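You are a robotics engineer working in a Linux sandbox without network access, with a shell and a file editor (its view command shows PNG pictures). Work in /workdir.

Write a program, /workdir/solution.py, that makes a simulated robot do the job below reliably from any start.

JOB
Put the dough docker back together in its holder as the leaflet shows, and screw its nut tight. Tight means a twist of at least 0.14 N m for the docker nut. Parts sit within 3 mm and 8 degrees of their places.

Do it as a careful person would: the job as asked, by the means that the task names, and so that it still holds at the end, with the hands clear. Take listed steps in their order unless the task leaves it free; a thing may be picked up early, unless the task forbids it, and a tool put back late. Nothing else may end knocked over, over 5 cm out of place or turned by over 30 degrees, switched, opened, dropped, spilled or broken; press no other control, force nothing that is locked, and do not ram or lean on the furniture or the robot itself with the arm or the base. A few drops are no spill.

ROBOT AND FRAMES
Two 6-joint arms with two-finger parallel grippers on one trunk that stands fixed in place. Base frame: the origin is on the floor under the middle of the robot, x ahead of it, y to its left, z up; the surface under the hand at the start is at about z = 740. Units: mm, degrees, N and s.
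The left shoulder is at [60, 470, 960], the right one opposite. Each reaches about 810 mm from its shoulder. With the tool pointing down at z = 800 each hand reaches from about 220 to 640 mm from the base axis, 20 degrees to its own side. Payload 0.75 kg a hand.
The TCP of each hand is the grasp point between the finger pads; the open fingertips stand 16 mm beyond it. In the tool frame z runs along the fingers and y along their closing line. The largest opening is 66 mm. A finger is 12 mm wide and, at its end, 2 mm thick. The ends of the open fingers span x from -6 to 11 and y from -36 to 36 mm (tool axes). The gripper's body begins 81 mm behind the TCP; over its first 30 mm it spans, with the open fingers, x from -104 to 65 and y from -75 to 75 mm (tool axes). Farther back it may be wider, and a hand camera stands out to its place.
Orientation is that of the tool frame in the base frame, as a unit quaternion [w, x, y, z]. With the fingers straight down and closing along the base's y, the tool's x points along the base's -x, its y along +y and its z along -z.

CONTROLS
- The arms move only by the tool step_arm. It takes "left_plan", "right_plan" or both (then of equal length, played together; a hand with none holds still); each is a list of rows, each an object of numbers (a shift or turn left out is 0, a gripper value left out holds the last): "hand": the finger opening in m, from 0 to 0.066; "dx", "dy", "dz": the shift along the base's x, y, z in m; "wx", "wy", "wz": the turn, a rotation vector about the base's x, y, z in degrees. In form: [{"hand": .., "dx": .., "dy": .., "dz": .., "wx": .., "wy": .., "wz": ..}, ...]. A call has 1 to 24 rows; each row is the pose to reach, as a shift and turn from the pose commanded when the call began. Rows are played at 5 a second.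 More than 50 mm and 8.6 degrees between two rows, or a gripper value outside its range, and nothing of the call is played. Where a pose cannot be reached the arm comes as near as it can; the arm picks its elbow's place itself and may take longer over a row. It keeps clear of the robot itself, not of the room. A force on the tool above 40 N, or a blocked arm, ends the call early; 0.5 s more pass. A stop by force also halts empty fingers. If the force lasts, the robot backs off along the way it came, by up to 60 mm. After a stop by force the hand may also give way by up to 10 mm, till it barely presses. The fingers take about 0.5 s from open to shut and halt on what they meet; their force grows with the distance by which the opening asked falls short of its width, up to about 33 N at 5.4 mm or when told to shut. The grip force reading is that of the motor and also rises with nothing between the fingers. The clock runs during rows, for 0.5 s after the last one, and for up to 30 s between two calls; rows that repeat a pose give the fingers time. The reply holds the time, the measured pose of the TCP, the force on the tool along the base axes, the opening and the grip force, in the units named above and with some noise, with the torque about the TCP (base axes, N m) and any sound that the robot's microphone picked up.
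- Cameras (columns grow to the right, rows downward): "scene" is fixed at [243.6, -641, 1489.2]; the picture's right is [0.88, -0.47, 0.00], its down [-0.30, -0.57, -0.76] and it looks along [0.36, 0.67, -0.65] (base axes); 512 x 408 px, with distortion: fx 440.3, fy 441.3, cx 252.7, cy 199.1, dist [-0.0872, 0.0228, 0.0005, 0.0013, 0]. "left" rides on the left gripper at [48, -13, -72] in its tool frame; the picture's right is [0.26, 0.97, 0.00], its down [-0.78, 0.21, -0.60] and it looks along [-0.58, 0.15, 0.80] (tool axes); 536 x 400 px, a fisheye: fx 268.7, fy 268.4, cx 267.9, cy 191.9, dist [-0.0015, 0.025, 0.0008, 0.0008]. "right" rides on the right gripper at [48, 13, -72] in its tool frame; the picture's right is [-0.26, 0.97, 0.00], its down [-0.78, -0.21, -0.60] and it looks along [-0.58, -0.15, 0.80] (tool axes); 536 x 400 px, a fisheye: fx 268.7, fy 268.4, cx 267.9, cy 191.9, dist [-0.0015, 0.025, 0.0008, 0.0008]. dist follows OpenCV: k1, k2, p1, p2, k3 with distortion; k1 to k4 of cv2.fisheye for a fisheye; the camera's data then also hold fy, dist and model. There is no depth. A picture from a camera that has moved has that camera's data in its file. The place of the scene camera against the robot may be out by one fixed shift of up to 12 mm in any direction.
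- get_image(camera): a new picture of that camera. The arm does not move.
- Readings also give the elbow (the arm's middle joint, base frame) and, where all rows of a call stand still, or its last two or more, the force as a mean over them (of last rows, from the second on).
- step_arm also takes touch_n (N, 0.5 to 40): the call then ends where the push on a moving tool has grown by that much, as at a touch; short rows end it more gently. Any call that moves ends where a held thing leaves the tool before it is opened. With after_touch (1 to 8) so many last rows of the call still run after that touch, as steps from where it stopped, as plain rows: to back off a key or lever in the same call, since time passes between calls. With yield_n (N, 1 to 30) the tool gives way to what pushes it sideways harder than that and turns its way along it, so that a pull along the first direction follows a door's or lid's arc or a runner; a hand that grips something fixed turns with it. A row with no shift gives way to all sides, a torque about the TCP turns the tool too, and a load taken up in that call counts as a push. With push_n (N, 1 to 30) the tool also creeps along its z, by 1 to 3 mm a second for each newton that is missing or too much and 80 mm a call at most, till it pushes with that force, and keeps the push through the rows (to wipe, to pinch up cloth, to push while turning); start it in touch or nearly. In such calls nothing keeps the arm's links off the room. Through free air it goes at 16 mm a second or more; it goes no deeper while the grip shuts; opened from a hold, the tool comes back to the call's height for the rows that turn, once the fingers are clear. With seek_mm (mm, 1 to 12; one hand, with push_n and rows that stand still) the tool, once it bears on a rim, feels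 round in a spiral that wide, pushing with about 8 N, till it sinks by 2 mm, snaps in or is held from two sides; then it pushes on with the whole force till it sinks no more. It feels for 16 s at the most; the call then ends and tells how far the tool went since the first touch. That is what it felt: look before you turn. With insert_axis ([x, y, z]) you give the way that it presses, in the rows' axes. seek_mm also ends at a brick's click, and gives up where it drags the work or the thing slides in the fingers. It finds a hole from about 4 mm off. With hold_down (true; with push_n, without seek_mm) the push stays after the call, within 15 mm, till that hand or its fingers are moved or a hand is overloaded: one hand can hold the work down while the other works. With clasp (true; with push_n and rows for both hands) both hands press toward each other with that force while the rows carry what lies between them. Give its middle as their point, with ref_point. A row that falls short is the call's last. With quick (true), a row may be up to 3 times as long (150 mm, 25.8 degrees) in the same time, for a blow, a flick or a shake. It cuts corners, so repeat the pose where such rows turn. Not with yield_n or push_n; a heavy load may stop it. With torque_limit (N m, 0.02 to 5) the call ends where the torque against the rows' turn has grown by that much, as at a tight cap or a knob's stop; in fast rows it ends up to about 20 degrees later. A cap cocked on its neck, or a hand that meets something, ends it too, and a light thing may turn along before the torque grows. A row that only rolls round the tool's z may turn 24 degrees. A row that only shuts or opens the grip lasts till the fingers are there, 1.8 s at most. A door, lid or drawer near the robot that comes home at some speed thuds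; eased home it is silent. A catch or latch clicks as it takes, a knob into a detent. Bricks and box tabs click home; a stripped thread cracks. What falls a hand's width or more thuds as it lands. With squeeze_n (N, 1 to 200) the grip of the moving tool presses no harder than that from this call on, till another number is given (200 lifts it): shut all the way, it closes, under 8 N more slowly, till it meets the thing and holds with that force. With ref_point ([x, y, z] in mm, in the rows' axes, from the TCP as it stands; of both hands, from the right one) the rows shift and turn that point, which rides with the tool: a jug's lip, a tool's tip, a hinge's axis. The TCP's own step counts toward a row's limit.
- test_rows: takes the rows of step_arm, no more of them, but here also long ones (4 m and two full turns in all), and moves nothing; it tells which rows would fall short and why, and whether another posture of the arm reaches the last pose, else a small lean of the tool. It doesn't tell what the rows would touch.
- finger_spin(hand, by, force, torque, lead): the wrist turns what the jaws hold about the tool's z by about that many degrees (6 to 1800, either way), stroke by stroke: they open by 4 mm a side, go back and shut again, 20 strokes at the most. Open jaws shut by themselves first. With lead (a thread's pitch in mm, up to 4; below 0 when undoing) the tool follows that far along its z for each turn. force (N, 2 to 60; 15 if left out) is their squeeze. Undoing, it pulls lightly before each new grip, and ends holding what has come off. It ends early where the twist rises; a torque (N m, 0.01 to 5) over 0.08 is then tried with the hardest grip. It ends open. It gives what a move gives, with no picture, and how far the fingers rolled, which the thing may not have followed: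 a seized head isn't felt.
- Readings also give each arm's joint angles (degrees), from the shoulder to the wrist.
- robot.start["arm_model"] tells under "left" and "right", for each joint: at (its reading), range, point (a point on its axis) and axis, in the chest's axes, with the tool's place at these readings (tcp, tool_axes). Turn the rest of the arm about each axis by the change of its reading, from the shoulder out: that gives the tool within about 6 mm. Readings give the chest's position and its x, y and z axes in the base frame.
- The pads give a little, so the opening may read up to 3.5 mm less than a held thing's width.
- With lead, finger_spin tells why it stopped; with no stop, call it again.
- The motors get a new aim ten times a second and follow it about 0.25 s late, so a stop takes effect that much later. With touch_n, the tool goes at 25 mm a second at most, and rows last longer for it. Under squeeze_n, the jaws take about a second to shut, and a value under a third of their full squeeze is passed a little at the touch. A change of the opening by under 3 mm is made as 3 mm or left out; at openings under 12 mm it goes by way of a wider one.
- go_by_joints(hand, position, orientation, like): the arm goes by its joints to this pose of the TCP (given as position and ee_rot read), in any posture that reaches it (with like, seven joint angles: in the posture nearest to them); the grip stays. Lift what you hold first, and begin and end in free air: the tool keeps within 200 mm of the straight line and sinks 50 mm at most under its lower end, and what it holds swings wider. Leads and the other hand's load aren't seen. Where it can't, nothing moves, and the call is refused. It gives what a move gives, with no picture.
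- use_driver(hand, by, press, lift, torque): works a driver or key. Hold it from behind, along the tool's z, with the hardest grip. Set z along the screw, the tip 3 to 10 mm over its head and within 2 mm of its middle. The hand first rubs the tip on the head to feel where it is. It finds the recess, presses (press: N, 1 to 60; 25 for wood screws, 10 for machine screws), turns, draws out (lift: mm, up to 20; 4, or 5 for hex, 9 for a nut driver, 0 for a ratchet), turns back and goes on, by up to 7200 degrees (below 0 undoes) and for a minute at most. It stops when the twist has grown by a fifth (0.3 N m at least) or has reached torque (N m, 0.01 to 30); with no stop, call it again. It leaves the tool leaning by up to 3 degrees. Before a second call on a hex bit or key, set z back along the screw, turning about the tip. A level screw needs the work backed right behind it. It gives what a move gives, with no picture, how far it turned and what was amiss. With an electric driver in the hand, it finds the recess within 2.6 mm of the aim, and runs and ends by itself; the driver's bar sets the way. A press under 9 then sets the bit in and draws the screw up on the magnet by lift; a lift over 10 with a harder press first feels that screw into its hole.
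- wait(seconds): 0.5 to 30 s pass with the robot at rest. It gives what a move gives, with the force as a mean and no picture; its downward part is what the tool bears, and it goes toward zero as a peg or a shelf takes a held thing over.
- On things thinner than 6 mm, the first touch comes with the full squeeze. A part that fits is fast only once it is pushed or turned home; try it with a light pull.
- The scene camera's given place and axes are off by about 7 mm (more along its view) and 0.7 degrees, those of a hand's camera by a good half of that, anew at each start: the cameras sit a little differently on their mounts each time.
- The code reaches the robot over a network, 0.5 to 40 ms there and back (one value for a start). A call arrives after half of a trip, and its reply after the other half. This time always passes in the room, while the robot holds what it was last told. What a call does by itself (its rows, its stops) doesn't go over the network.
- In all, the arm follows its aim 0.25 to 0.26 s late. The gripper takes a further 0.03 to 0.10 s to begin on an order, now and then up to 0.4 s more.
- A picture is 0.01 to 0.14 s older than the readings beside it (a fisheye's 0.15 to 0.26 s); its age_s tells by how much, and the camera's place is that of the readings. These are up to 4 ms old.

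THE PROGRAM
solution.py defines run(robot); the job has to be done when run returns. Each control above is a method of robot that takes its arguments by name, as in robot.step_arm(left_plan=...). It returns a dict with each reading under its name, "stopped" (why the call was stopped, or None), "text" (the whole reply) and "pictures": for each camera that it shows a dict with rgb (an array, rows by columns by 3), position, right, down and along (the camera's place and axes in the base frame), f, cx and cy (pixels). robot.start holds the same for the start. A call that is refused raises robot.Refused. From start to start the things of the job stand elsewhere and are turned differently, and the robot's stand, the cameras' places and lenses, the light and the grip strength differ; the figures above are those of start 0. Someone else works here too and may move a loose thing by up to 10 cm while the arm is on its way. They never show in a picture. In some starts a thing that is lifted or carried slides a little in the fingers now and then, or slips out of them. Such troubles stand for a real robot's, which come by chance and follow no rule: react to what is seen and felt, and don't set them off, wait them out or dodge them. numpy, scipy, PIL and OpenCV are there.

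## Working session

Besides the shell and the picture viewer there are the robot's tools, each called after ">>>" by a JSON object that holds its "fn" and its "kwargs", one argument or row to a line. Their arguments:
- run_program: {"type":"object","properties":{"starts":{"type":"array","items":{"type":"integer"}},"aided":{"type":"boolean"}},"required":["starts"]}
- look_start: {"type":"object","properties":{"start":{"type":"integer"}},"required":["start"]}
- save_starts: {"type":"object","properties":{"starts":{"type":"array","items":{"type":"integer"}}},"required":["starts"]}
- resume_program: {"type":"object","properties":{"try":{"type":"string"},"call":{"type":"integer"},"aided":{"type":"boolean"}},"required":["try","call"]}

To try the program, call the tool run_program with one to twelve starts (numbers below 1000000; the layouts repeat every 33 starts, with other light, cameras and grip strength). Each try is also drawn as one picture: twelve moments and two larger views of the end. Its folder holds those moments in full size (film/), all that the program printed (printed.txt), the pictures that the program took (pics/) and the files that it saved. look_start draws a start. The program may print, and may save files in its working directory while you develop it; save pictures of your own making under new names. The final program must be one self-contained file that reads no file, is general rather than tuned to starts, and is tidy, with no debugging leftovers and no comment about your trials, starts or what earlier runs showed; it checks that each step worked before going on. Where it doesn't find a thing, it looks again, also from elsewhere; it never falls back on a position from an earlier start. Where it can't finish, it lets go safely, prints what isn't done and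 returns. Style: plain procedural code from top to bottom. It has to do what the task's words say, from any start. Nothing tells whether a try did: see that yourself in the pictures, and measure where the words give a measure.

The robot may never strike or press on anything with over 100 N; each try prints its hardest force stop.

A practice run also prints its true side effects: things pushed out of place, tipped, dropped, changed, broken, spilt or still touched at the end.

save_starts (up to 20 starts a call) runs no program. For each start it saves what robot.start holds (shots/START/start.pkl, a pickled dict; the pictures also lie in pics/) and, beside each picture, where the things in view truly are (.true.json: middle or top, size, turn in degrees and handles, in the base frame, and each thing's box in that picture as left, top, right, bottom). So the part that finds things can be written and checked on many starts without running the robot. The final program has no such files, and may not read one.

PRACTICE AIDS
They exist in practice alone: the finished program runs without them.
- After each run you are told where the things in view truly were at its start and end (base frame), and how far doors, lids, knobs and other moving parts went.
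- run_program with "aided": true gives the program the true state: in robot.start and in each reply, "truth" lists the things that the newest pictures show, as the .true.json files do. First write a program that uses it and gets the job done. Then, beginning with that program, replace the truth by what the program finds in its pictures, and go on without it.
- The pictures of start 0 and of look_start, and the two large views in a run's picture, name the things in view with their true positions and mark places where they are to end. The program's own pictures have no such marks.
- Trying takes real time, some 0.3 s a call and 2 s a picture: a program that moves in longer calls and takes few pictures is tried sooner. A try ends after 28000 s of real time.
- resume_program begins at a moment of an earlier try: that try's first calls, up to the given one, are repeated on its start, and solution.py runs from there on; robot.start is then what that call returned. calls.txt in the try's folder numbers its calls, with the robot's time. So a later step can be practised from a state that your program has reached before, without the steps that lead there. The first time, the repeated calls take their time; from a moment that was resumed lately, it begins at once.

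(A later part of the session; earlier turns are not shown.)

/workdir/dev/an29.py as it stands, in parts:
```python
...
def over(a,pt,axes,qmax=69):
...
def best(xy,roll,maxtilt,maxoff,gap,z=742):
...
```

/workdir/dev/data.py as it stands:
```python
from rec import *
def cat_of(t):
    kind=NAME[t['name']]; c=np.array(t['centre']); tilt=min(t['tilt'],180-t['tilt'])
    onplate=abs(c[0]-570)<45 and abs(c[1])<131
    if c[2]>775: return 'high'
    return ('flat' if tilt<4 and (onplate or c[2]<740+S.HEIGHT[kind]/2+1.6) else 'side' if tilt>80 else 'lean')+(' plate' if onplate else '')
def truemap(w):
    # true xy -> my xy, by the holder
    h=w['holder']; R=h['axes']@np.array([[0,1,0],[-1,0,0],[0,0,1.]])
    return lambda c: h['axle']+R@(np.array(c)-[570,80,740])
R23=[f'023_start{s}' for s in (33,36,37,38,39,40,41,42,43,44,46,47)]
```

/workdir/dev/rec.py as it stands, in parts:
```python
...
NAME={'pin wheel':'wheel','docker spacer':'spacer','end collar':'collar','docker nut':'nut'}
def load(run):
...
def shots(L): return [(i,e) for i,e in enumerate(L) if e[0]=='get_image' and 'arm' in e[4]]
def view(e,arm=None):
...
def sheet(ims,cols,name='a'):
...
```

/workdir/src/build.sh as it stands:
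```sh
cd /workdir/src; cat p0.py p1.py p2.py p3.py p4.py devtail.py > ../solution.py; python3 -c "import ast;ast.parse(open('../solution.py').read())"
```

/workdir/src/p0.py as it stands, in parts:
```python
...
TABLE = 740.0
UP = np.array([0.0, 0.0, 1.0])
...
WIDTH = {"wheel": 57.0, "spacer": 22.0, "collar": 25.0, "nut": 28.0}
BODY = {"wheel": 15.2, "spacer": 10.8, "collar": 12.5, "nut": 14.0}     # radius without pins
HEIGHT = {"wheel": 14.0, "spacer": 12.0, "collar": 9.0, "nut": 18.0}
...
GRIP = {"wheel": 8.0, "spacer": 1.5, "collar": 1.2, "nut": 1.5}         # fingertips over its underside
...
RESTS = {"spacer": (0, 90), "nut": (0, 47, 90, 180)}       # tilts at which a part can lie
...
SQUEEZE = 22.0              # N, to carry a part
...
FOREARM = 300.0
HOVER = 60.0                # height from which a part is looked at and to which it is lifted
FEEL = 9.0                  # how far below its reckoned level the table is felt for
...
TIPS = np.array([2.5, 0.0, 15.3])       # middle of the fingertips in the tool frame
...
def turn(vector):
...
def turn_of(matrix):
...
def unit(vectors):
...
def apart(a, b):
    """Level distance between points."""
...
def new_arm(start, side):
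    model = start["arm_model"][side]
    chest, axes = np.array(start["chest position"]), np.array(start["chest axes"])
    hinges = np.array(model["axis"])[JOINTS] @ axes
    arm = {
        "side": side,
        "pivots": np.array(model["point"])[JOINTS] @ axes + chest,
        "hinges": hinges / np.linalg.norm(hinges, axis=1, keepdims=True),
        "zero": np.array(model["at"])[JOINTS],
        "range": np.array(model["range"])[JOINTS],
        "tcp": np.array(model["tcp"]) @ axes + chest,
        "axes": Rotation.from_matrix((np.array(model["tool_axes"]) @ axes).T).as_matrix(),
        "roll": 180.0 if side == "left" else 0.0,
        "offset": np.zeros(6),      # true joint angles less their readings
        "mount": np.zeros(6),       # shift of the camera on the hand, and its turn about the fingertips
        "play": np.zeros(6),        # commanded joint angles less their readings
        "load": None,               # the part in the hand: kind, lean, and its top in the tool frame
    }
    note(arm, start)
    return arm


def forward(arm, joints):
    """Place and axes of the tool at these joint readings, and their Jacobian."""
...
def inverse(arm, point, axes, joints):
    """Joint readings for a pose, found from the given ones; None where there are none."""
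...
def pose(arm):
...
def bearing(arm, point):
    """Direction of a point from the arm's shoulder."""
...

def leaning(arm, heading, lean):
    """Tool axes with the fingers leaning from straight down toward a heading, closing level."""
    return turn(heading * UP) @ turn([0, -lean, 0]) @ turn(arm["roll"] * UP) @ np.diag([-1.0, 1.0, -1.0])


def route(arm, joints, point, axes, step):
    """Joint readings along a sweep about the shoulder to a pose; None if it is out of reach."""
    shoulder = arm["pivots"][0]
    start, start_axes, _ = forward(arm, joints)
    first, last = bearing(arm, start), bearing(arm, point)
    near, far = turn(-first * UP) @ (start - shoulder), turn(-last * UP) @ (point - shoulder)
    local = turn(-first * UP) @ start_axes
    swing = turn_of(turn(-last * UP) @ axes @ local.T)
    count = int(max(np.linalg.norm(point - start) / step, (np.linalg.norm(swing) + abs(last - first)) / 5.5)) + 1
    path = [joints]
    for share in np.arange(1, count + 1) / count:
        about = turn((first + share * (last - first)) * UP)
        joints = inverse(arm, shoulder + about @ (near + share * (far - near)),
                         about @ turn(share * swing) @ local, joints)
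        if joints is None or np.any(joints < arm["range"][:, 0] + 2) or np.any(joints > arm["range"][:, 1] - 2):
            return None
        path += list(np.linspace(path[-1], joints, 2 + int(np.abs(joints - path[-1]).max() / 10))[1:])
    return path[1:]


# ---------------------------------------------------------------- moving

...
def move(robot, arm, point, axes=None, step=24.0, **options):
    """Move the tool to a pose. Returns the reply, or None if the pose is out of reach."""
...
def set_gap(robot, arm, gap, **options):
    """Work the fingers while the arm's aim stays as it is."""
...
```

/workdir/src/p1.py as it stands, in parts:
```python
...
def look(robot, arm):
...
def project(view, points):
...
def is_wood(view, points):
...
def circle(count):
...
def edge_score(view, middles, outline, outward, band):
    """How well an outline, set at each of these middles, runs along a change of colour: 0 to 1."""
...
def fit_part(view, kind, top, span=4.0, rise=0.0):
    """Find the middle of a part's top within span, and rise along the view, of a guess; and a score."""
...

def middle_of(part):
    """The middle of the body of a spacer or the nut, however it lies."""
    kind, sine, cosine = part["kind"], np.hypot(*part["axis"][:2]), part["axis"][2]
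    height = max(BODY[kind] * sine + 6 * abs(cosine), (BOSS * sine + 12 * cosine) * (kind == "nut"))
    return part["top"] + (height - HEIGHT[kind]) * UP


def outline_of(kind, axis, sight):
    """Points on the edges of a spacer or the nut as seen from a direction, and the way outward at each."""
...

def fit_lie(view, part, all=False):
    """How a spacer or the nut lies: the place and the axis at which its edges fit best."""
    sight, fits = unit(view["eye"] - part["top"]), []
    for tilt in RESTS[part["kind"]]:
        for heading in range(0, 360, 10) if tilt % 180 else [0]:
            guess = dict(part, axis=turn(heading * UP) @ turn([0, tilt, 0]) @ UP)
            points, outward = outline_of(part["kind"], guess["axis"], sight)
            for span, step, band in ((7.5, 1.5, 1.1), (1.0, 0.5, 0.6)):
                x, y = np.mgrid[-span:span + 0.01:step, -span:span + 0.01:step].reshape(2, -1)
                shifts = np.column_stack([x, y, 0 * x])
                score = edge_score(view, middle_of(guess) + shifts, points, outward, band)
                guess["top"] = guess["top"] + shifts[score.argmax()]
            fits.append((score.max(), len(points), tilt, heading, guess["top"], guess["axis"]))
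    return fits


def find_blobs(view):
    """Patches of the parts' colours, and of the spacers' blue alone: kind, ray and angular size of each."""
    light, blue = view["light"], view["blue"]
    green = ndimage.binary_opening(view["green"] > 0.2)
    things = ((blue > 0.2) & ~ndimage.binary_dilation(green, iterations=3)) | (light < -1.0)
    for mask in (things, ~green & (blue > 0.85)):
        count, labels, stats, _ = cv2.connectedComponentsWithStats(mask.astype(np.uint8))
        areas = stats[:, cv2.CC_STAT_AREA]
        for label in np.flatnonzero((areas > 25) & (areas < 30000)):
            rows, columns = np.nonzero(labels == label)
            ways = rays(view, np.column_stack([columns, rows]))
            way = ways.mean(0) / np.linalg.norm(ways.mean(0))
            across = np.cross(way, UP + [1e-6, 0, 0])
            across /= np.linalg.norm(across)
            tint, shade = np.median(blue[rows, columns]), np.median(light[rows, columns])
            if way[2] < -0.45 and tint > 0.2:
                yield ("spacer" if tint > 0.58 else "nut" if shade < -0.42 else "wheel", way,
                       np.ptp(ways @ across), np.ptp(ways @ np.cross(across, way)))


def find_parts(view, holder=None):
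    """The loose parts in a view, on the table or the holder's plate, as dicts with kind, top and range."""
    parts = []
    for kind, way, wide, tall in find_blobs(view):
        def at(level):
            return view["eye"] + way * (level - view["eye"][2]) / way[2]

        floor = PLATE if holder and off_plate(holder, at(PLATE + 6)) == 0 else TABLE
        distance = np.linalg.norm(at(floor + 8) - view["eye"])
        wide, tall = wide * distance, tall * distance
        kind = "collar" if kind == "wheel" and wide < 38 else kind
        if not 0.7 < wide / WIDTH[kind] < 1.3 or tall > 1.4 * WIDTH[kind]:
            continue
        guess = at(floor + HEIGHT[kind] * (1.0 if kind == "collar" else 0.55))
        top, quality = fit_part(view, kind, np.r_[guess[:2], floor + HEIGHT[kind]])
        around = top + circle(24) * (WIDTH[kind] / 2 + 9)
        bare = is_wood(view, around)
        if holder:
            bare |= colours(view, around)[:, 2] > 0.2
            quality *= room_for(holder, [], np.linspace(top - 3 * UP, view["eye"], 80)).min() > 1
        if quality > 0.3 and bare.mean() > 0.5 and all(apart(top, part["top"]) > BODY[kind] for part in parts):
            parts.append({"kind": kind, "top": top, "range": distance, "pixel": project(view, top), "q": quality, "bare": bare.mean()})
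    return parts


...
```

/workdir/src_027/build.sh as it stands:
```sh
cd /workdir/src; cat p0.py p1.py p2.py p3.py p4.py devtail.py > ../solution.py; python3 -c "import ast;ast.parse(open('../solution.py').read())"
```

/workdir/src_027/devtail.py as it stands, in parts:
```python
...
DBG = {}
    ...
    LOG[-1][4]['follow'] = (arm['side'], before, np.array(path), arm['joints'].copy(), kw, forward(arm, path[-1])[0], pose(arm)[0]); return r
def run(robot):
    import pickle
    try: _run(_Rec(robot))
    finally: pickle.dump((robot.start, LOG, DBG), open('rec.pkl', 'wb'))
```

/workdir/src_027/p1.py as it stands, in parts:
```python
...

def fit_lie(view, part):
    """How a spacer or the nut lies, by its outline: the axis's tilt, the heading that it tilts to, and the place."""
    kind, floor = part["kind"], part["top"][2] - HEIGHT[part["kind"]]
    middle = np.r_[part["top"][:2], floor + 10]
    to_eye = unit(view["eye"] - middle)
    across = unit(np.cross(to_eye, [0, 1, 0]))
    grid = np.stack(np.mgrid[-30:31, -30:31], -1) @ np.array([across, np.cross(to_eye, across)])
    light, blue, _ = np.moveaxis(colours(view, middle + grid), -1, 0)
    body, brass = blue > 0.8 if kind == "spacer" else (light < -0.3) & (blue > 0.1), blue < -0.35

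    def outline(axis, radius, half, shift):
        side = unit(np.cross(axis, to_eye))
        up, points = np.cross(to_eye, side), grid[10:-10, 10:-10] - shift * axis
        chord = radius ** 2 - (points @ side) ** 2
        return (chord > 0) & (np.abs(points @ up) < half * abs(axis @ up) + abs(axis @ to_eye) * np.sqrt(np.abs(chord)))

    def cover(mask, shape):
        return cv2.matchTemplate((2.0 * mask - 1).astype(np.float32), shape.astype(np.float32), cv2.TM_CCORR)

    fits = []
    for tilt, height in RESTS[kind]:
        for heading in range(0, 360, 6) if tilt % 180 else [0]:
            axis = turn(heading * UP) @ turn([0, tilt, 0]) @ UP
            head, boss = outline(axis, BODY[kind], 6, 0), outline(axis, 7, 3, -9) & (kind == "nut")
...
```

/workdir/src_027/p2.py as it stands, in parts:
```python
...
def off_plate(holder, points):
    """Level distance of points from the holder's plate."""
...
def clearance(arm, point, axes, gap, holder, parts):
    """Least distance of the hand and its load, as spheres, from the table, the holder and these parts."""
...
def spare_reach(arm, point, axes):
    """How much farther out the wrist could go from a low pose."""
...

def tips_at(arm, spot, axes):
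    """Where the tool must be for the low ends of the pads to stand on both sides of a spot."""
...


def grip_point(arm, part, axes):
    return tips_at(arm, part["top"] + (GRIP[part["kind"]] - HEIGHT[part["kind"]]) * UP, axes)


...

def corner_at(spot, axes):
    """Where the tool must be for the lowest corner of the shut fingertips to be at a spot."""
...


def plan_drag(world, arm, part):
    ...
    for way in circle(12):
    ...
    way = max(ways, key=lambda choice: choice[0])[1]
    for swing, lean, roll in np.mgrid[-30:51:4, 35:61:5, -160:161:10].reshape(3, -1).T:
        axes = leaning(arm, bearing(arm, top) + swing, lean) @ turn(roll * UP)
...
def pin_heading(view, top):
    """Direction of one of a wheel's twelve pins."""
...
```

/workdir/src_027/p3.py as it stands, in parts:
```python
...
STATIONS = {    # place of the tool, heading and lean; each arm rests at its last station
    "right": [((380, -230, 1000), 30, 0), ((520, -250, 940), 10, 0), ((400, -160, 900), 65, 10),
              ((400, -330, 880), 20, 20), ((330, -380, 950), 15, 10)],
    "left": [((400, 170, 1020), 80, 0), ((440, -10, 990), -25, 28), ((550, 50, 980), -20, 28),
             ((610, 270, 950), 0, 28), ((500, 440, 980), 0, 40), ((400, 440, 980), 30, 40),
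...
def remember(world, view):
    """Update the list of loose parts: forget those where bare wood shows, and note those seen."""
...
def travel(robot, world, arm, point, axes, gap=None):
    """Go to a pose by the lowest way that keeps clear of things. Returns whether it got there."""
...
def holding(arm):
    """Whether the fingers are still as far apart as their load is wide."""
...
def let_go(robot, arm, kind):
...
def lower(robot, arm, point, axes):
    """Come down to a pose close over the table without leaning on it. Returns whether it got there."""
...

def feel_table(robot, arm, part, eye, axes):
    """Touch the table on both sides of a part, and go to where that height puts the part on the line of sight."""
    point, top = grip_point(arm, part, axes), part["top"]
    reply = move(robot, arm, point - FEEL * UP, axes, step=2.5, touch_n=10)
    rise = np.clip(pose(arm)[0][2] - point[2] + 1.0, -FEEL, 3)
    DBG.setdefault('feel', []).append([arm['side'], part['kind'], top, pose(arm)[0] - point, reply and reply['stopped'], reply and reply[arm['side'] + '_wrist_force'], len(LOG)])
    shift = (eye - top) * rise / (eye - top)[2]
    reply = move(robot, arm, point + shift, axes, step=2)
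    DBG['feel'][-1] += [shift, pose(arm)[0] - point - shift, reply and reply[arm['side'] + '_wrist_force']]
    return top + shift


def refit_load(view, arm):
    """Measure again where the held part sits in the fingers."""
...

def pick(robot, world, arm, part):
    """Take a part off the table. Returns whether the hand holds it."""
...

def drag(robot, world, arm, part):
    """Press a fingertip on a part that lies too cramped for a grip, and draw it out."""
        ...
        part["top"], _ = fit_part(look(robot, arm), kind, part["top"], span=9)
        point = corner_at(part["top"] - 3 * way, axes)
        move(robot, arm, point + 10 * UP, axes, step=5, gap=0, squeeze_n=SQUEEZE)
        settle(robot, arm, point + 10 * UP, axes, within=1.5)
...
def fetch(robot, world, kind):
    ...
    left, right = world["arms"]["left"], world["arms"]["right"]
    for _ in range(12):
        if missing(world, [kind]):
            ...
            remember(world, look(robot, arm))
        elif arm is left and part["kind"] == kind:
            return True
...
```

View /workdir/pics/a.png

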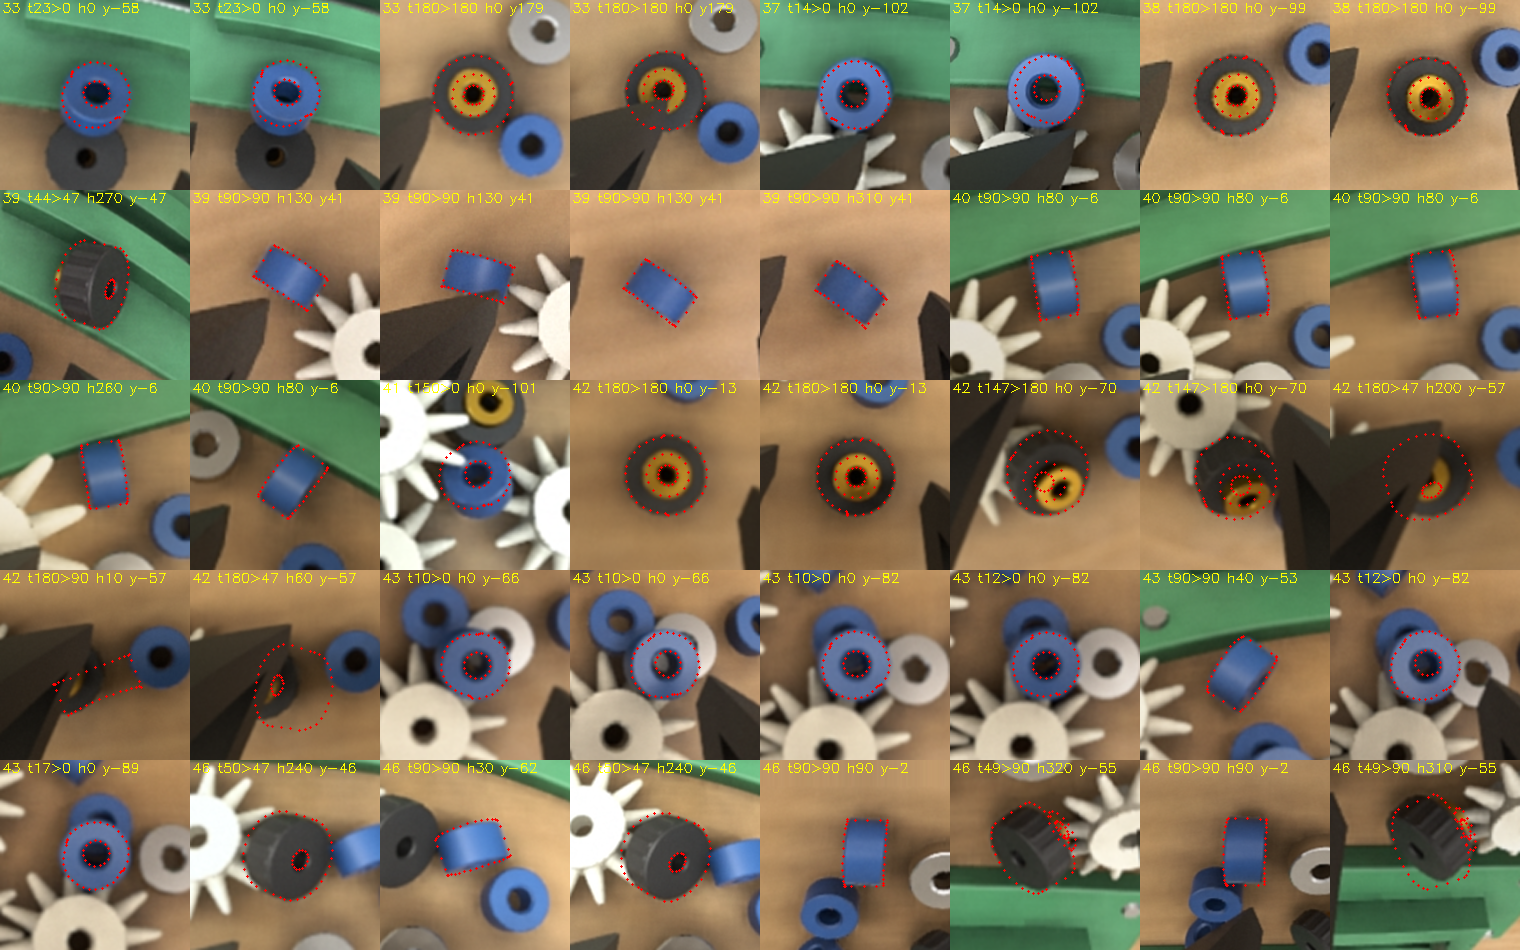

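```bash
cd /workdir && python3 - <<'E'
def sub(f,a,b,n=1):
    s=open('src/'+f).read(); assert s.count(a)>=1,(f,a); assert n==0 or s.count(a)==n,(f,a,s.count(a)); open('src/'+f,'w').write(s.replace(a,b))
# ---- p0
sub('p0.py','''def leaning(arm, heading, lean):
    """Tool axes with the fingers leaning from straight down toward a heading, closing level."""
    return turn(heading * UP) @ turn([0, -lean, 0]) @ turn(arm["roll"] * UP) @ np.diag([-1.0, 1.0, -1.0])
''','''def leaning(arm, heading, lean):
    """Tool axes with the fingers leaning toward a heading and closing level; a lean below 0 turns the hand over."""
    roll = arm["roll"] + 180 * (lean < 0)
    return turn(heading * UP) @ turn([0, -abs(lean), 0]) @ turn(roll * UP) @ np.diag([-1.0, 1.0, -1.0])
''')
sub('p0.py','''    local = turn(-first * UP) @ start_axes
    swing = turn_of(turn(-last * UP) @ axes @ local.T)
    count = int(max(np.linalg.norm(point - start) / step, (np.linalg.norm(swing) + abs(last - first)) / 5.5)) + 1
''','''    local = turn(-first * UP) @ start_axes
    swing = turn_of(turn(-last * UP) @ axes @ local.T)
    count = int(max(np.linalg.norm(point - start) / step, (np.linalg.norm(swing) + abs(last - first)) / 5.5)) + 1
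''')
# ---- p1
s=open('src/p1.py').read()
a=s.index('def fit_lie'); b=s.index('def find_blobs')
s=s[:a]+'''def fit_lie(view, part):
    """How a spacer or the nut lies: the place and the axis at which its edges fit best."""
    sight, fits = unit(view["eye"] - part["top"]), []
    for tilt in RESTS[part["kind"]]:
        for heading in range(0, 360, 10) if tilt % 180 else [0]:
            guess = dict(part, axis=turn(heading * UP) @ turn([0, tilt, 0]) @ UP)
            points, outward = outline_of(part["kind"], guess["axis"], sight)
            for span, step, band in ((9.0, 1.5, 1.1), (1.0, 0.5, 0.6)):
                x, y = np.mgrid[-span:span + 0.01:step, -span:span + 0.01:step].reshape(2, -1)
                shifts = np.column_stack([x, y, 0 * x])
                score = edge_score(view, middle_of(guess) + shifts, points, outward, band)
                guess["top"] = guess["top"] + shifts[score.argmax()]
            fits.append(((score.max() - 0.22) * len(points), guess["top"], guess["axis"]))
    return max(fits, key=lambda fit: fit[0])[1:]


'''+s[b:]
open('src/p1.py','w').write(s)
E
sh src/build.sh
cat > dev/an48.py <<'E'
from rec import *
st,L,D=load('027_start38')
for side in('left','right'):
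    arm=dict(D['arms'][side]); print(side,arm['pivots'][1],arm['joints'])
    p=np.array([430,20 if side=='left' else -20,760.])
    for lean in(30,-30):
        q=arm['joints'].copy(); row=[]
        for sw in(-70,-40,-14,0,14,40,70):
            q0=q.copy(); j=S.inverse(arm,p,S.leaning(arm,S.bearing(arm,p)+sw,lean),np.r_[q[:3],0,70,0])
            row.append(None if j is None else ((j[3:]+180)%360-180).round())
        print(lean,*row)
    for lean in (0,10,18,26,34,41):
        print(' reach lean',lean,[max(r for r in range(400,800,2) if S.spare_reach(arm,np.r_[arm['pivots'][0,:2]+[r,0],746],S.leaning(arm,sw,lean))>2) for sw in(0,30,50,70,90)])
E
python3 dev/an48.py
```

```text
left [ 59.9 470.  960. ] [  38.9    5.4  107.6  -21.6   44.7 -139.7]
30 [30. 64. 86.] [ 33.  40. 108.] [ 19.  24. 145.] [  -3.   21. -179.] [ -26.   24. -144.] [ -40.   40. -106.] [-37.  64. -84.]
-30 [ 30.  64. -94.] [ 33.  40. -72.] [ 19.  24. -34.] [-3. 21.  1.] [-25.  24.  36.] [-39.  40.  74.] [-37.  64.  96.]
 reach lean 0 [590, 590, 590, 590, 590]
 reach lean 10 [624, 618, 610, 600, 588]
 reach lean 18 [648, 640, 624, 604, 584]
 reach lean 26 [672, 658, 636, 608, 576]
 reach lean 34 [690, 672, 644, 608, 568]
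 reach lean 41 [704, 682, 648, 604, 558]
right [  59.7 -470.   960. ] [ 18.  -18.  128.5   5.1  58.1   5.9]
30 [-27.  63.  96.] [-30.  39.  74.] [-16.  23.  36.] [ 6. 20.  1.] [ 28.  23. -35.] [ 42.  39. -72.] [ 40.  63. -94.]
-30 [-28.  63. -84.] [ -30.   39. -106.] [ -16.   23. -144.] [   6.   19. -179.] [ 29.  23. 145.] [ 42.  39. 108.] [40. 63. 85.]
 reach lean 0 [590, 590, 590, 590, 590]
 reach lean 10 [624, 618, 610, 600, 588]
 reach lean 18 [648, 640, 624, 604, 584]
 reach lean 26 [672, 658, 636, 608, 576]
 reach lean 34 [690, 672, 644, 608, 568]
 reach lean 41 [704, 682, 648, 604, 558]
```

```bash
cd /workdir && python3 - <<'E'
import re
def sub(f,a,b,n=1):
    s=open('src/'+f).read(); assert s.count(a)>=1,(f,a); assert n==0 or s.count(a)==n,(f,a,s.count(a)); open('src/'+f,'w').write(s.replace(a,b))
def between(f,a,b,new):
    s=open('src/'+f).read(); i=s.index(a); j=s.index(b,i); open('src/'+f,'w').write(s[:i]+new+s[j:])
# ---- p0
between('p0.py','def leaning','# ---------------------------------------------------------------- moving','''def leaning(heading, lean):
    """Tool axes with the fingers leaning toward a heading and closing level.

    The camera is above the fingers for a lean over 0, and below them for a lean under 0.
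    """
    return turn((heading + 180 * (lean < 0)) * UP) @ turn([0, -lean, 0]) @ np.diag([1.0, -1.0, -1.0])


def route(arm, joints, point, axes, step):
    """Joint readings along a sweep about the shoulder to a pose; None if it is out of reach."""
    shoulder = arm["pivots"][0]
    start, start_axes, _ = forward(arm, joints)
    first, last = bearing(arm, start), bearing(arm, point)
    near, far = turn(-first * UP) @ (start - shoulder), turn(-last * UP) @ (point - shoulder)
    local, goal = turn(-first * UP) @ start_axes, turn(-last * UP) @ axes
    angle = np.degrees(np.arccos(np.clip(local[:, 2] @ goal[:, 2], -1, 1)))
    swing = angle * unit(np.cross(local[:, 2], goal[:, 2]))
    short = turn_of((turn(swing) @ local).T @ goal)[2]
    for roll in [short] if abs(short) < 90 else [short, short - np.copysign(360, short)]:
        count = int(max(np.linalg.norm(point - start) / step, (np.hypot(angle, roll) + abs(last - first)) / 5.5)) + 1
        path = [joints]
        for share in np.arange(1, count + 1) / count:
            about = turn((first + share * (last - first)) * UP)
            after = inverse(arm, shoulder + about @ (near + share * (far - near)),
                            about @ turn(share * swing) @ local @ turn(share * roll * UP), path[-1])
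            if after is None or np.any(after < arm["range"][:, 0] + 2) or np.any(after > arm["range"][:, 1] - 2):
                break
            path += list(np.linspace(path[-1], after, 2 + int(np.abs(after - path[-1]).max() / 10))[1:])
        else:
            return path[1:]
    return None


''')
sub('p0.py','''        "roll": 180.0 if side == "left" else 0.0,\n''','')
sub('p0.py','''HOVER = 60.0 ''','''STEEPEST = 42.0             # lean at which the hand still clears the table
HOVER = 60.0 ''')
sub('p0.py','''# the part in the hand: kind, lean, and its top in the tool frame''','''# the held part: kind, top in the tool frame, the lean at which it is upright''')
for f in('p2.py','p3.py','p4.py','xdrop.py'):
    s=open('src/'+f).read(); s=s.replace('leaning(arm, ','leaning(').replace('tips_at(arm, ','tips_at(').replace('grip_point(arm, ','grip_point('); open('src/'+f,'w').write(s)
# ---- p1
sub('p1.py',''', "q": quality, "bare": bare.mean()})''','})')
sub('p1.py','def middle_of(part):','''def tilt_of(part):
    return np.degrees(np.arccos(np.clip(part.get("axis", UP)[2], -1, 1)))


def middle_of(part):''')
# ---- p2
between('p2.py','def tips_at','def corner_at','''def tips_at(spot, axes):
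    """Where the tool must be for the low ends of the pads to stand on both sides of a spot."""
    low = -np.sign(axes[2, 0])
    lean = np.degrees(np.arccos(-axes[2, 2]))
    return spot - axes @ (TIPS + [5 * low, 0, 0]) - np.interp(lean, [26, 41], [2.0, -1.5]) * low * np.cross(axes[:, 1], UP)


def grip_point(part, axes):
    """Where the tool must be to grip a part: low down, or through its middle if it lies tilted."""
    low = part["top"] + (GRIP[part["kind"]] - HEIGHT[part["kind"]]) * UP
    if tilt_of(part) == 0:
        return tips_at(low, axes)
    depth = (middle_of(part)[2] - low[2] - 5 * abs(axes[2, 0])) / -axes[2, 2]
    return middle_of(part) + axes @ (depth * UP - TIPS)


def upright_lean(part, axes):
    """The lean at which a part, gripped with these axes, is upright. Only the nut has a right way up."""
    x, _, z = part.get("axis", UP) @ axes
    lean = np.degrees(np.arctan2(x, -z))
    return lean if part["kind"] == "nut" else (lean + 90) % 180 - 90


def opening(kind):
    return 2 * BODY[kind] + 20


def plan_grip(world, arm, part):
    """The best (score, axes) to grip a part with; None if the arm has no way to."""
    for_axle = arm["side"] == "left" and tilt_of(part) == 0
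    on_plate = part["top"][2] - HEIGHT[part["kind"]] > TABLE + 6
    others = [other for other in world["parts"] if other is not part and apart(other["top"], part["top"]) < 220]
    toward, plans = bearing(arm, part["top"]), []
    swings = np.arange(14, 65, 8) if for_axle else np.arange(-70, 71, 10)
    if "pins" in part:      # a wheel is taken by its hub, each fingertip in the notch between two pins
        swings = np.unique(((swings + toward - part["pins"]) // 30) * 30 + 15 + part["pins"] - toward)
    for swing in swings[swings > 6] if for_axle else swings:
        for lean in (26, 29, 32, 35, 40) if for_axle else (-10, -18, -25, -30, -34, -38, -41):
            axes = leaning(toward + swing, lean)
            points = grip_point(part, axes) + np.outer([4 * on_plate, 25, HOVER], UP)
            spare, skew = spare_reach(arm, points[0] - FEEL * UP, axes), abs(part.get("axis", UP) @ axes[:, 1])
            if spare < 2 or skew > 0.36:
                continue
            room = min(clearance(arm, point, axes, opening(part["kind"]), world["holder"], others) for point in points)
            if room > 2:
                righted = tilt_of(part) - max(abs(upright_lean(part, axes)) - STEEPEST, 0)
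                cost = 0.06 * abs(swing - 28 * for_axle) + 0.2 * abs(lean) + 0.4 * max(15 - spare, 0) + 30 * skew
                plans.append((min(room, 18) + 0.35 * righted - cost, axes))
    return max(plans, key=lambda plan: plan[0], default=None)


''')
sub('p2.py','np.mgrid[-30:51:4, 35:61:5, -160:161:10]','np.mgrid[-30:51:4, 35:61:5, -180:171:10]')
# ---- p3
between('p3.py','''    "right": [((380''','''    "left": [((400''','''    "right": [((380, -230, 1000), 30, -1), ((520, -250, 940), 10, -1), ((400, -160, 900), 65, -10),
              ((400, -330, 880), 20, -20), ((330, -380, 950), 15, -10)],
''')
between('p3.py','def feel_table','def refit_load','''def feel_table(robot, arm, part, eye, axes):
    """Touch the table on both sides of a part, and go to where that height puts the part on the line of sight."""
    point, top = grip_point(part, axes), part["top"]
    move(robot, arm, point - FEEL * UP, axes, step=2.5, touch_n=10)
    rise = np.clip(pose(arm)[0][2] - point[2] + 1.0, -FEEL, 3)
    shift = (eye - top) * rise / (eye - top)[2]
    move(robot, arm, point + shift, axes, step=2)
    return top + shift


''')
between('p3.py','def pick(','def drag(','''def examine(view, part):
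    """Measure a part's place and lie from close by. Returns whether they are about as they were known."""
    top, axis = part["top"], part.get("axis", UP)
    part["top"], _ = fit_part(view, part["kind"], top, span=6)
    if part["kind"] == "wheel":
        part["pins"] = pin_heading(view, part["top"])
    if part["kind"] in RESTS:
        place, part["axis"] = fit_lie(view, part)
        part["top"] = place if tilt_of(part) > 0 else part["top"]
    likeness = axis @ part.get("axis", UP)
    return apart(part["top"], top) < 12 and (likeness if part["kind"] == "nut" else abs(likeness)) > 0.9


def pick(robot, world, arm, part):
    """Take a part off the table. Returns whether the hand holds it."""
    kind = part["kind"]
    for height in (HOVER, 24):
        plan = plan_grip(world, arm, part)
        if plan is None:
            return False
        aimed, axes = part["top"], plan[1]
        if not travel(robot, world, arm, grip_point(part, axes) + height * UP, axes, gap=opening(kind)):
            return False
        view = look(robot, arm)
        remember(world, view)
        if not any(part is other for other in world["parts"]) or not examine(view, part) or apart(part["top"], aimed) > 12:
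            return False
    point = grip_point(part, axes)
    if lower(robot, arm, point, axes):
        top = part["top"] if kind == "wheel" else feel_table(robot, arm, part, view["eye"], axes)
        set_gap(robot, arm, 0, squeeze_n=SQUEEZE)
        arm["load"] = {"kind": kind, "top": (top - pose(arm)[0]) @ pose(arm)[1],
                       "lean": upright_lean(part, axes), "tilted": tilt_of(part) > 0}
    if holding(arm):
        world["parts"][:] = [other for other in world["parts"] if other is not part]
    else:
        let_go(robot, arm, kind)
    move(robot, arm, point + 45 * UP, axes, step=12)
    return holding(arm)


def free_spot(world, arm, lean):
    """A clear place on the table that both arms reach well, and this one with a given lean; and the axes there."""
    x, y = np.mgrid[330:471:10.0, -50:131:10.0]
    spots = np.column_stack([x.ravel(), y.ravel(), np.full(x.size, TABLE)])
    poses = [(spot, leaning(bearing(arm, spot) + 25 * (lean >= 0), lean)) for spot in spots]
    rooms = [off_plate(world["holder"], spots) - 30]
    rooms += [apart(spots, part["top"]) - WIDTH[part["kind"]] / 2 for part in world["parts"]]
    rooms += [[40 + 4 * spare_reach(arm, tips_at(spot - FEEL * UP, axes), axes) for spot, axes in poses]]
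    return poses[np.argmax(np.minimum(np.min(rooms, axis=0), 65) - 0.08 * apart(spots, [420, 20]))]


def set_down(robot, world, arm):
    """Put the held part on a free spot, as nearly upright as the hand can turn it, and note where it lies."""
    load = arm["load"]
    spot, axes = free_spot(world, arm, np.clip(load["lean"], -STEEPEST, STEEPEST))
    part = {"kind": load["kind"], "top": spot + HEIGHT[load["kind"]] * UP, "range": np.inf}
    point = tips_at(spot + 3 * UP + 8 * axes[:, 2] * [1, 1, 0], axes) if load["tilted"] else part["top"] - axes @ load["top"]
    if travel(robot, world, arm, point + 40 * UP, axes) and holding(arm):
        move(robot, arm, point + 20 * UP, axes, step=8)
        if lower(robot, arm, point - 0.5 * UP, axes) and load["tilted"]:
            move(robot, arm, point - FEEL * UP, axes, step=2, touch_n=6)
        world["parts"].append(part)
    let_go(robot, arm, load["kind"])
    move(robot, arm, pose(arm)[0] + HOVER * UP, step=12)
    remember(world, look(robot, arm))


''')
sub('p3.py','''        point = corner_at(part["top"] - 3 * way, axes)
''','''        raised = (WIDTH[kind] - HEIGHT[kind]) * np.hypot(*part.pop("axis", UP)[:2])
        point = corner_at(part["top"] - 3 * way + raised * UP, axes)
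''')
sub('p3.py','for _ in range(12):','for _ in range(16):')
sub('p3.py','elif arm is left and part["kind"] == kind:','elif arm is left and part["kind"] == kind and not arm["load"]["tilted"]:')
# ---- p4
s=open('src/p4.py').read(); s=''.join(l for l in s.splitlines(True) if 'DBG' not in l); open('src/p4.py','w').write(s)
s=open('src/devtail.py').read()
s=s.replace("def run(robot):","""_get_bearings = get_bearings
def get_bearings(robot, world):
    DBG.update(arms=world['arms'], world=world); return _get_bearings(robot, world)
def run(robot):""")
open('src/devtail.py','w').write(s)
E
grep -n "roll\|DBG\|tr(" src/p[0-4].py; sh src/build.sh; cat dev/an38.py dev/an39.py dev/tight.py
```

```text
src/p0.py:120:    axes = Rotation.from_quat(np.roll(reply[side + "_ee_rot"], -1)).as_matrix()
src/p0.py:155:    for roll in [short] if abs(short) < 90 else [short, short - np.copysign(360, short)]:
src/p0.py:156:        count = int(max(np.linalg.norm(point - start) / step, (np.hypot(angle, roll) + abs(last - first)) / 5.5)) + 1
src/p0.py:161:                            about @ turn(share * swing) @ local @ turn(share * roll * UP), path[-1])
src/p2.py:171:    for swing, lean, roll in np.mgrid[-30:51:4, 35:61:5, -180:171:10].reshape(3, -1).T:
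src/p2.py:172:        axes = leaning(bearing(arm, top) + swing, lean) @ turn(roll * UP)
from data import *
import collections, time
from multiprocessing import Pool
def one(run):
    st,L,D=load(run); w=D['world']; m=truemap(w); out=[]; seen=collections.defaultdict(list); t0=time.time(); n=0
    for k,(i,e) in enumerate(shots(L)):
        if 'get_bearings' in e[3] or 'line_up' in e[3] or 'tighten' in e[3] or e[3]=='look<look<stack<assemble': continue
        v=view(e); T=[t for t in e[2]['truth'] if t['name'] in NAME]; n+=1
        on=[t['centre'][2]+S.HEIGHT[NAME[t['name']]]/2 for t in T if S.apart(np.array(t['centre']),np.array([570,80]))<5]
        lev=max(on+[782]) if on or run[:3]=='023' or 'lev' not in dir() else lev
        for p in S.find_parts(v,dict(w['holder'],level=lev)):
            c=[(S.apart(m(t['centre']),p['top']),t) for t in T if NAME[t['name']]==p['kind'] and t['centre'][2]<775]
            d,t=min(c,key=lambda x:x[0]) if c else (999,None)
            if d>8+p['range']*0.03: out.append('FP %s P%d %s %s d%.0f r%.0f q%.2f b%.2f'%(run,k,p['kind'],p['top'].round(),d,p['range'],p['q'],p['bare']))
            else: seen[tuple(t['centre'])].append((d,p['range'],p['q']))
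    if 'final' in D:
        fin={}
        for e in L[D['final']:]:
            for t in e[2].get('truth',[]):
                if t['name'] in NAME: fin[tuple(t['centre'])]=t
        for c,t in fin.items():
            if c[2]>700 and (cat_of(t)!='flat' or len(seen[c])<2): out.append('   %s %s %s t%d n%d %s'%(NAME[t['name']],cat_of(t),c,t['tilt'],len(seen[c]),np.round(min(seen[c],key=lambda x:x[1]),2) if seen[c] else ''))
    return run+' %.2fs/pic\n'%((time.time()-t0)/n)+'\n'.join(out)
with Pool(2) as p: print('\n'.join(p.map(one,sys.argv[1:])))
from surv import *
import time
from multiprocessing import Pool
def one(run):
    arms,views=survey(run); h=S.find_holder(views); w={'parts':[],'holder':h,'arms':arms}; out=[]
    for v in views: S.remember(w,v)
    for side,a in arms.items():
        a['joints']=[v for v in views if v['side']==side][-1]['joints']
    for p in w['parts']:
        pl=[S.plan_grip(w,a,p) for a in arms.values()]
        best=max([x[0]+b for x,b in zip(pl,(12,0)) if x],default=-99)
        if best<0:
            t=time.time(); d=S.plan_drag(w,arms['right'],p)
            out.append('%s %s %s best %.1f drag %s %.1fs'%(run,p['kind'],p['top'],best,d and (d[0][:,2].round(2).tolist(),d[0][:,0].round(2).tolist(),d[1]),time.time()-t))
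    return '\n'.join(out)+(' MISSING %s %s'%(run,S.missing(w,S.ORDER)) if len(w['parts'])!=11 else '')
with Pool(2) as p: print('\n'.join(x for x in p.map(one,RUNS) if x))
from rec import *
for run in sys.argv[1:]:
    st,L,D=load(run)
    if 'strokes' not in D: print(run,'-'); continue
    s=D['strokes']; z=[x[6][0][2] if x[6] else 0 for x in s]; yaw=[x[6][2] if x[6] else 0 for x in s]
    dy=[round((a-b)%360) if (a-b)%360<300 else round((a-b)%360-360) for a,b in zip(yaw[:-1],yaw[1:])]
    print(run,len(s),'h0 %.1f hend'%s[0][1],[round(float(x[1]),1) for x in s[-3:]],'z',z[0],z[-1],'stops',[x[0] for x in s if x[2]],'dyaw',dy[-8:],'min',min(dy[:-8]),'Tz',[x[4][2] for x in s[-5:]], 'grip',max(e[2].get('left_gripper_force',0) for e in L))
```

```bash
cd /workdir && python3 - <<'E'
def sub(f,a,b,n=1):
    s=open('src/'+f).read(); assert s.count(a)>=1,(f,a); assert n==0 or s.count(a)==n,(f,a,s.count(a)); open('src/'+f,'w').write(s.replace(a,b))
sub('p1.py','''            points, outward = outline_of(part["kind"], guess["axis"], sight)
''','''            rise = (middle_of(guess) - part["top"])[2] + 6
            guess["top"] = part["top"] + sight * [1, 1, 0] * rise / sight[2]
            points, outward = outline_of(part["kind"], guess["axis"], sight)
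''')
sub('p3.py','''    """Measure a part's place and lie from close by. Returns whether they are about as they were known."""
    top, axis = part["top"], part.get("axis", UP)
    part["top"], _ = fit_part(view, part["kind"], top, span=6)
''','''    """Measure a part's place and lie from close by. Returns whether it lies as was expected."""
    axis = part.get("axis", UP)
    part["top"], _ = fit_part(view, part["kind"], part["top"], span=6)
''')
sub('p3.py','''    return apart(part["top"], top) < 12 and (likeness if part["kind"] == "nut" else abs(likeness)) > 0.9
''','''    return (likeness if part["kind"] == "nut" else abs(likeness)) > 0.9
''')
E
sh src/build.sh
cat > dev/an49.py <<'E'
from data import *
import collections
from multiprocessing import Pool
def one(run):
    st,L,D=load(run); w=D['world']; m=truemap(w); seen=collections.defaultdict(list)
    for k,(i,e) in enumerate(shots(L)):
        T=[t for t in e[2]['truth'] if NAME.get(t['name']) in('spacer','nut') and 735<t['centre'][2]<775 and (40<t['tilt']<140 or t['tilt']>140 and 'nut' in t['name'])]
        if not T or i<D.get('final',1e9): continue
        v=view(e); P=S.find_parts(v,w['holder'])
        for t in T:
            c=m(t['centre']); r=np.linalg.norm(c-v['eye']); px=S.project(v,c)
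            if r>380 or not(20<px[0]<516 and 20<px[1]<380): continue
            d=[p for p in P if S.apart(p['top'],c)<16]
            seen[(t['name'][7:],t['tilt'],tuple(t['centre']))].append('%d:%s'%(r,d[0]['kind'][0]+'%.0f'%S.apart(d[0]['top'],c) if d else '--'))
    return '\n'.join('%s %s %s'%(run[-2:],k,' '.join(x)) for k,x in seen.items())
with Pool(2) as p: print('\n'.join(x for x in p.map(one,sys.argv[1:] or R23) if x))
E
python3 dev/an49.py
```

```text
multiprocessing.pool.RemoteTraceback: 
"""
Traceback (most recent call last):
  File "/workdir/dev/an49.py", line 9, in one
    v=view(e); P=S.find_parts(v,w['holder'])
                 ~~~~~~~~~~~~^^^^^^^^^^^^^^^
  File "/workdir/solution.py", line 464, in find_parts
    quality *= room_for(holder, [], np.linspace(top - 3 * UP, view["eye"], 80)).min() > 1
               ~~~~~~~~^^^^^^^^^^^^^^^^^^^^^^^^^^^^^^^^^^^^^^^^^^^^^^^^^^^^^^^^
  File "/workdir/solution.py", line 579, in room_for
    columns.append((np.r_[holder["axle"][:2], holder["level"]], WIDTH["wheel"] / 2 if holder["level"] > FLANGE else 11))
                                              ~~~~~~^^^^^^^^^
KeyError: 'level'
"""

The above exception was the direct cause of the following exception:

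Traceback (most recent call last):
  File "/workdir/dev/an49.py", line 16, in <module>
    with Pool(2) as p: print('\n'.join(x for x in p.map(one,sys.argv[1:] or R23) if x))
                                                  ~~~~~^^^^^^^^^^^^^^^^^^^^^^^^^
KeyError: 'level'
```

```bash
cd /workdir && sed -i "s/P=S.find_parts(v,w\['holder'\])/P=S.find_parts(v,dict(w['holder'],level=782))/" dev/an49.py && python3 dev/an49.py
```

```text
33 ('spacer', 44, (489.0, 64.0, 752.0)) 364:-- 333:s2 325:s1 286:s3 341:w8
33 ('nut', 180, (451.0, 92.0, 749.0)) 377:-- 378:-- 342:-- 341:-- 267:-- 328:--
33 ('spacer', 90, (541.0, 70.0, 763.0)) 333:s3 306:s1 359:-- 290:s5 338:s2
37 ('spacer', 90, (457.0, 32.0, 751.0)) 342:-- 316:s4 322:-- 294:-- 346:s6
37 ('nut', 90, (488.0, 54.0, 754.0)) 366:-- 319:-- 309:-- 282:-- 333:n5
37 ('spacer', 90, (525.0, 139.0, 751.0)) 376:-- 353:s4 316:-- 323:-- 250:s3 305:s2
38 ('nut', 180, (449.0, 108.0, 749.0)) 373:n3 341:-- 340:-- 379:-- 261:n7 326:--
39 ('spacer', 90, (428.0, 16.0, 751.0)) 327:s8 329:s1 350:s2 312:s5 368:s3
39 ('nut', 44, (538.0, 61.0, 763.0)) 335:n4 311:n2 363:-- 296:n5 344:n4
40 ('spacer', 90, (513.0, 43.0, 751.0)) 363:s8 334:s5 326:s2 310:s6 360:s5
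40 ('nut', 180, (566.0, 248.0, 749.0)) 374:-- 302:-- 317:--
41 ('nut', 180, (510.0, 123.0, 749.0)) 363:-- 338:-- 349:-- 263:-- 320:--
42 ('nut', 180, (439.0, 11.0, 749.0)) 318:-- 327:-- 339:-- 309:-- 363:--
43 ('spacer', 90, (509.0, 94.0, 751.0)) 378:s4 336:-- 324:-- 351:-- 267:s5 322:s3
44 ('nut', 42, (495.0, 48.0, 751.0)) 360:-- 342:-- 333:-- 302:n3 354:n3
46 ('spacer', 90, (504.0, 12.0, 751.0)) 361:s7 330:s8 331:s4 334:s5 333:s9 379:--
46 ('spacer', 90, (430.0, 31.0, 751.0)) 321:s7 330:w8 353:-- 310:w5 364:w5
46 ('nut', 49, (500.0, 66.0, 752.0)) 365:-- 335:-- 329:-- 294:-- 346:--
47 ('spacer', 90, (428.0, 104.0, 751.0)) 367:-- 342:-- 342:-- 254:s6 315:s3
47 ('spacer', 90, (245.0, 210.0, 751.0)) 281:s5 349:s4
```

```bash
cd /workdir && cat > dev/an50.py <<'E'
from data import *
import collections
from multiprocessing import Pool
def one(run):
    st,L,D=load(run); w=D['world']; m=truemap(w); out=[]; ims=[]; H=dict(w['holder'],level=782)
    for k,(i,e) in enumerate(shots(L)):
        T=[t for t in e[2]['truth'] if NAME.get(t['name']) in('spacer','nut') and 735<t['centre'][2]<775 and (40<t['tilt']<140 or t['tilt']>140 and 'nut' in t['name'])]
        if not T or i<D.get('final',1e9): continue
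        v=view(e); P=S.find_parts(v,H); B=list(S.find_blobs(v))
        for t in T:
            c=m(t['centre']); r=np.linalg.norm(c-v['eye']); px=S.project(v,c)
            if r>335 or not(20<px[0]<516 and 20<px[1]<380): continue
            d=[p for p in P if S.apart(p['top'],c)<16 and p['kind']==NAME[t['name']]]
            if d: continue
            b=[(k,w_*r,t_*r) for k,way,w_,t_ in B if np.linalg.norm(way*r+v['eye']-c)<14]
            kind=NAME[t['name']]; top,q=S.fit_part(v,kind,np.r_[c[:2],740+S.HEIGHT[kind]])
            bare=S.is_wood(v,top+S.circle(24)*(S.WIDTH[kind]/2+9)).mean()
            h=int(36*268/r); im=cv2.resize(cv2.getRectSubPix(v['rgb'][:,:,::-1].copy(),(2*h,2*h),tuple(px.tolist())),(190,190),interpolation=cv2.INTER_CUBIC)
            for n,tx in enumerate(['%s t%d q%.2f b%.1f'%(run[-2:],t['tilt'],q,bare)]+['%s %.0f %.0f'%x for x in b]): cv2.putText(im,tx,(2,12+14*n),0,.45,(0,255,255),1)
            ims.append(im)
    return ims
with Pool(2) as p: ims=sum(p.map(one,sys.argv[1:] or R23),[])
print(len(ims)); sheet(ims[:40],8)
E
python3 dev/an50.py
```

```text
23
```

View /workdir/pics/a.png

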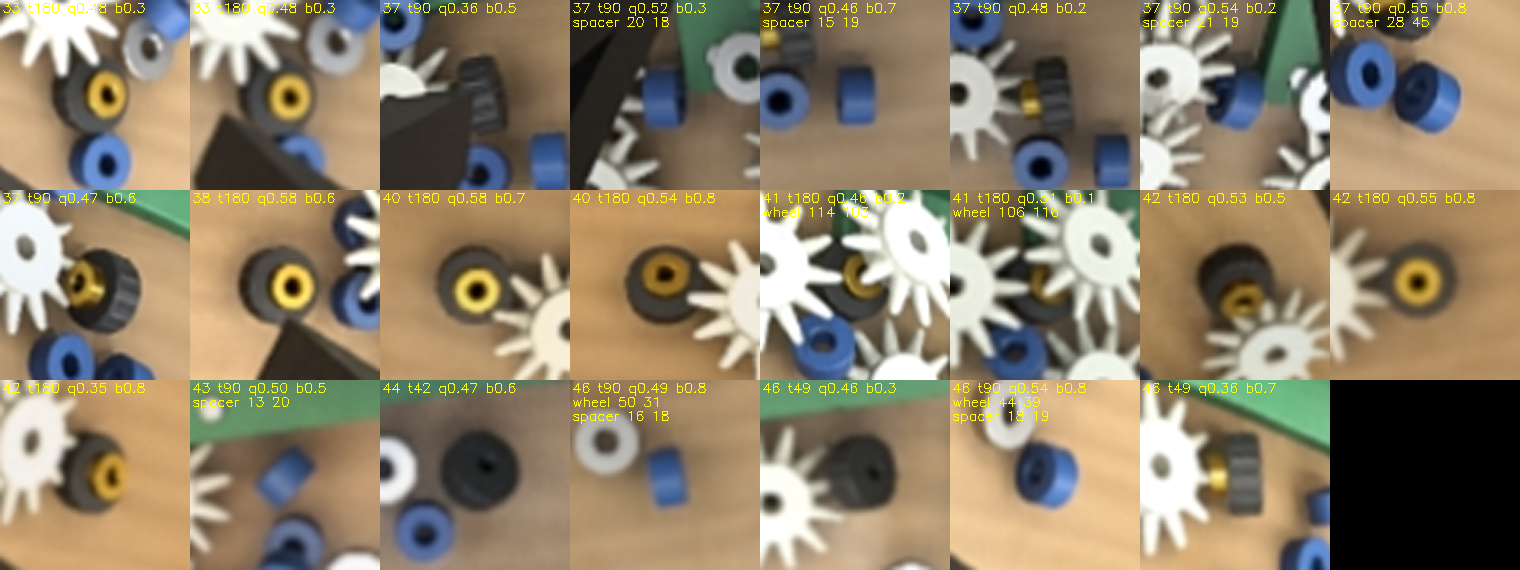

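```bash
cd /workdir && python3 - <<'E'
def sub(f,a,b,n=1):
    s=open('src/'+f).read(); assert s.count(a)>=1,(f,a); assert n==0 or s.count(a)==n,(f,a,s.count(a)); open('src/'+f,'w').write(s.replace(a,b))
sub('p1.py','''        if not 0.7 < wide / WIDTH[kind] < 1.3 or tall > 1.4 * WIDTH[kind]:
''','''        narrowest = 0.42 if kind in RESTS and tall > 0.75 * WIDTH[kind] else 0.7      # it may lie on its side
        if not narrowest < wide / WIDTH[kind] < 1.3 or tall > 1.4 * WIDTH[kind]:
''')
E
sh src/build.sh
sed -i "s/ r%.0f q%.2f b%.2f'%(run,k,p\['kind'\],p\['top'\].round(),d,p\['range'\],p\['q'\],p\['bare'\]))/ r%.0f'%(run,k,p['kind'],p['top'].round(),d,p['range']))/; s/(d,p\['range'\],p\['q'\])/(d,p['range'])/" dev/an38.py
time python3 dev/an38.py $(ls runs | grep ^027) | grep -v "s/pic" | grep . | head -40
```

```text
FP 027_start45 P13 wheel [660. 181. 754.] d22 r332
FP 027_start45 P13 collar [ 635. -101.  749.] d38 r337
FP 027_start45 P13 nut [ 585. -292.  758.] d59 r457
FP 027_start45 P13 spacer [418.   8. 752.] d23 r328
FP 027_start45 P13 spacer [412. -53. 752.] d26 r344
FP 027_start45 P32 spacer [413. -69. 752.] d13 r115
FP 027_start45 P41 spacer [ 481. -235.  752.] d14 r140
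FP 027_start45 P42 spacer [ 481. -234.  752.] d15 r112
FP 027_start45 P42 spacer [ 589. -177.  752.] d14 r199
FP 027_start45 P43 spacer [420.  19. 752.] d12 r140
FP 027_start45 P55 spacer [ 590. -180.  752.] d13 r110
FP 027_start45 P55 collar [ 644. -131.  749.] d15 r169
FP 027_start45 P56 spacer [421.  17. 752.] d13 r137
FP 027_start45 P68 collar [ 648. -177.  749.] d12 r146
FP 027_start45 P69 collar [ 646. -175.  749.] d14 r140
FP 027_start45 P70 collar [ 643. -178.  749.] d17 r104
FP 027_start45 P71 collar [422.  21. 749.] d13 r137
FP 027_start45 P77 nut [ 593. -343.  758.] d16 r144
FP 027_start45 P78 nut [ 592. -343.  758.] d17 r115
FP 027_start45 P79 nut [418.  18. 758.] d14 r142
real	0m9.639s
user	0m17.003s
sys	0m1.449s
```

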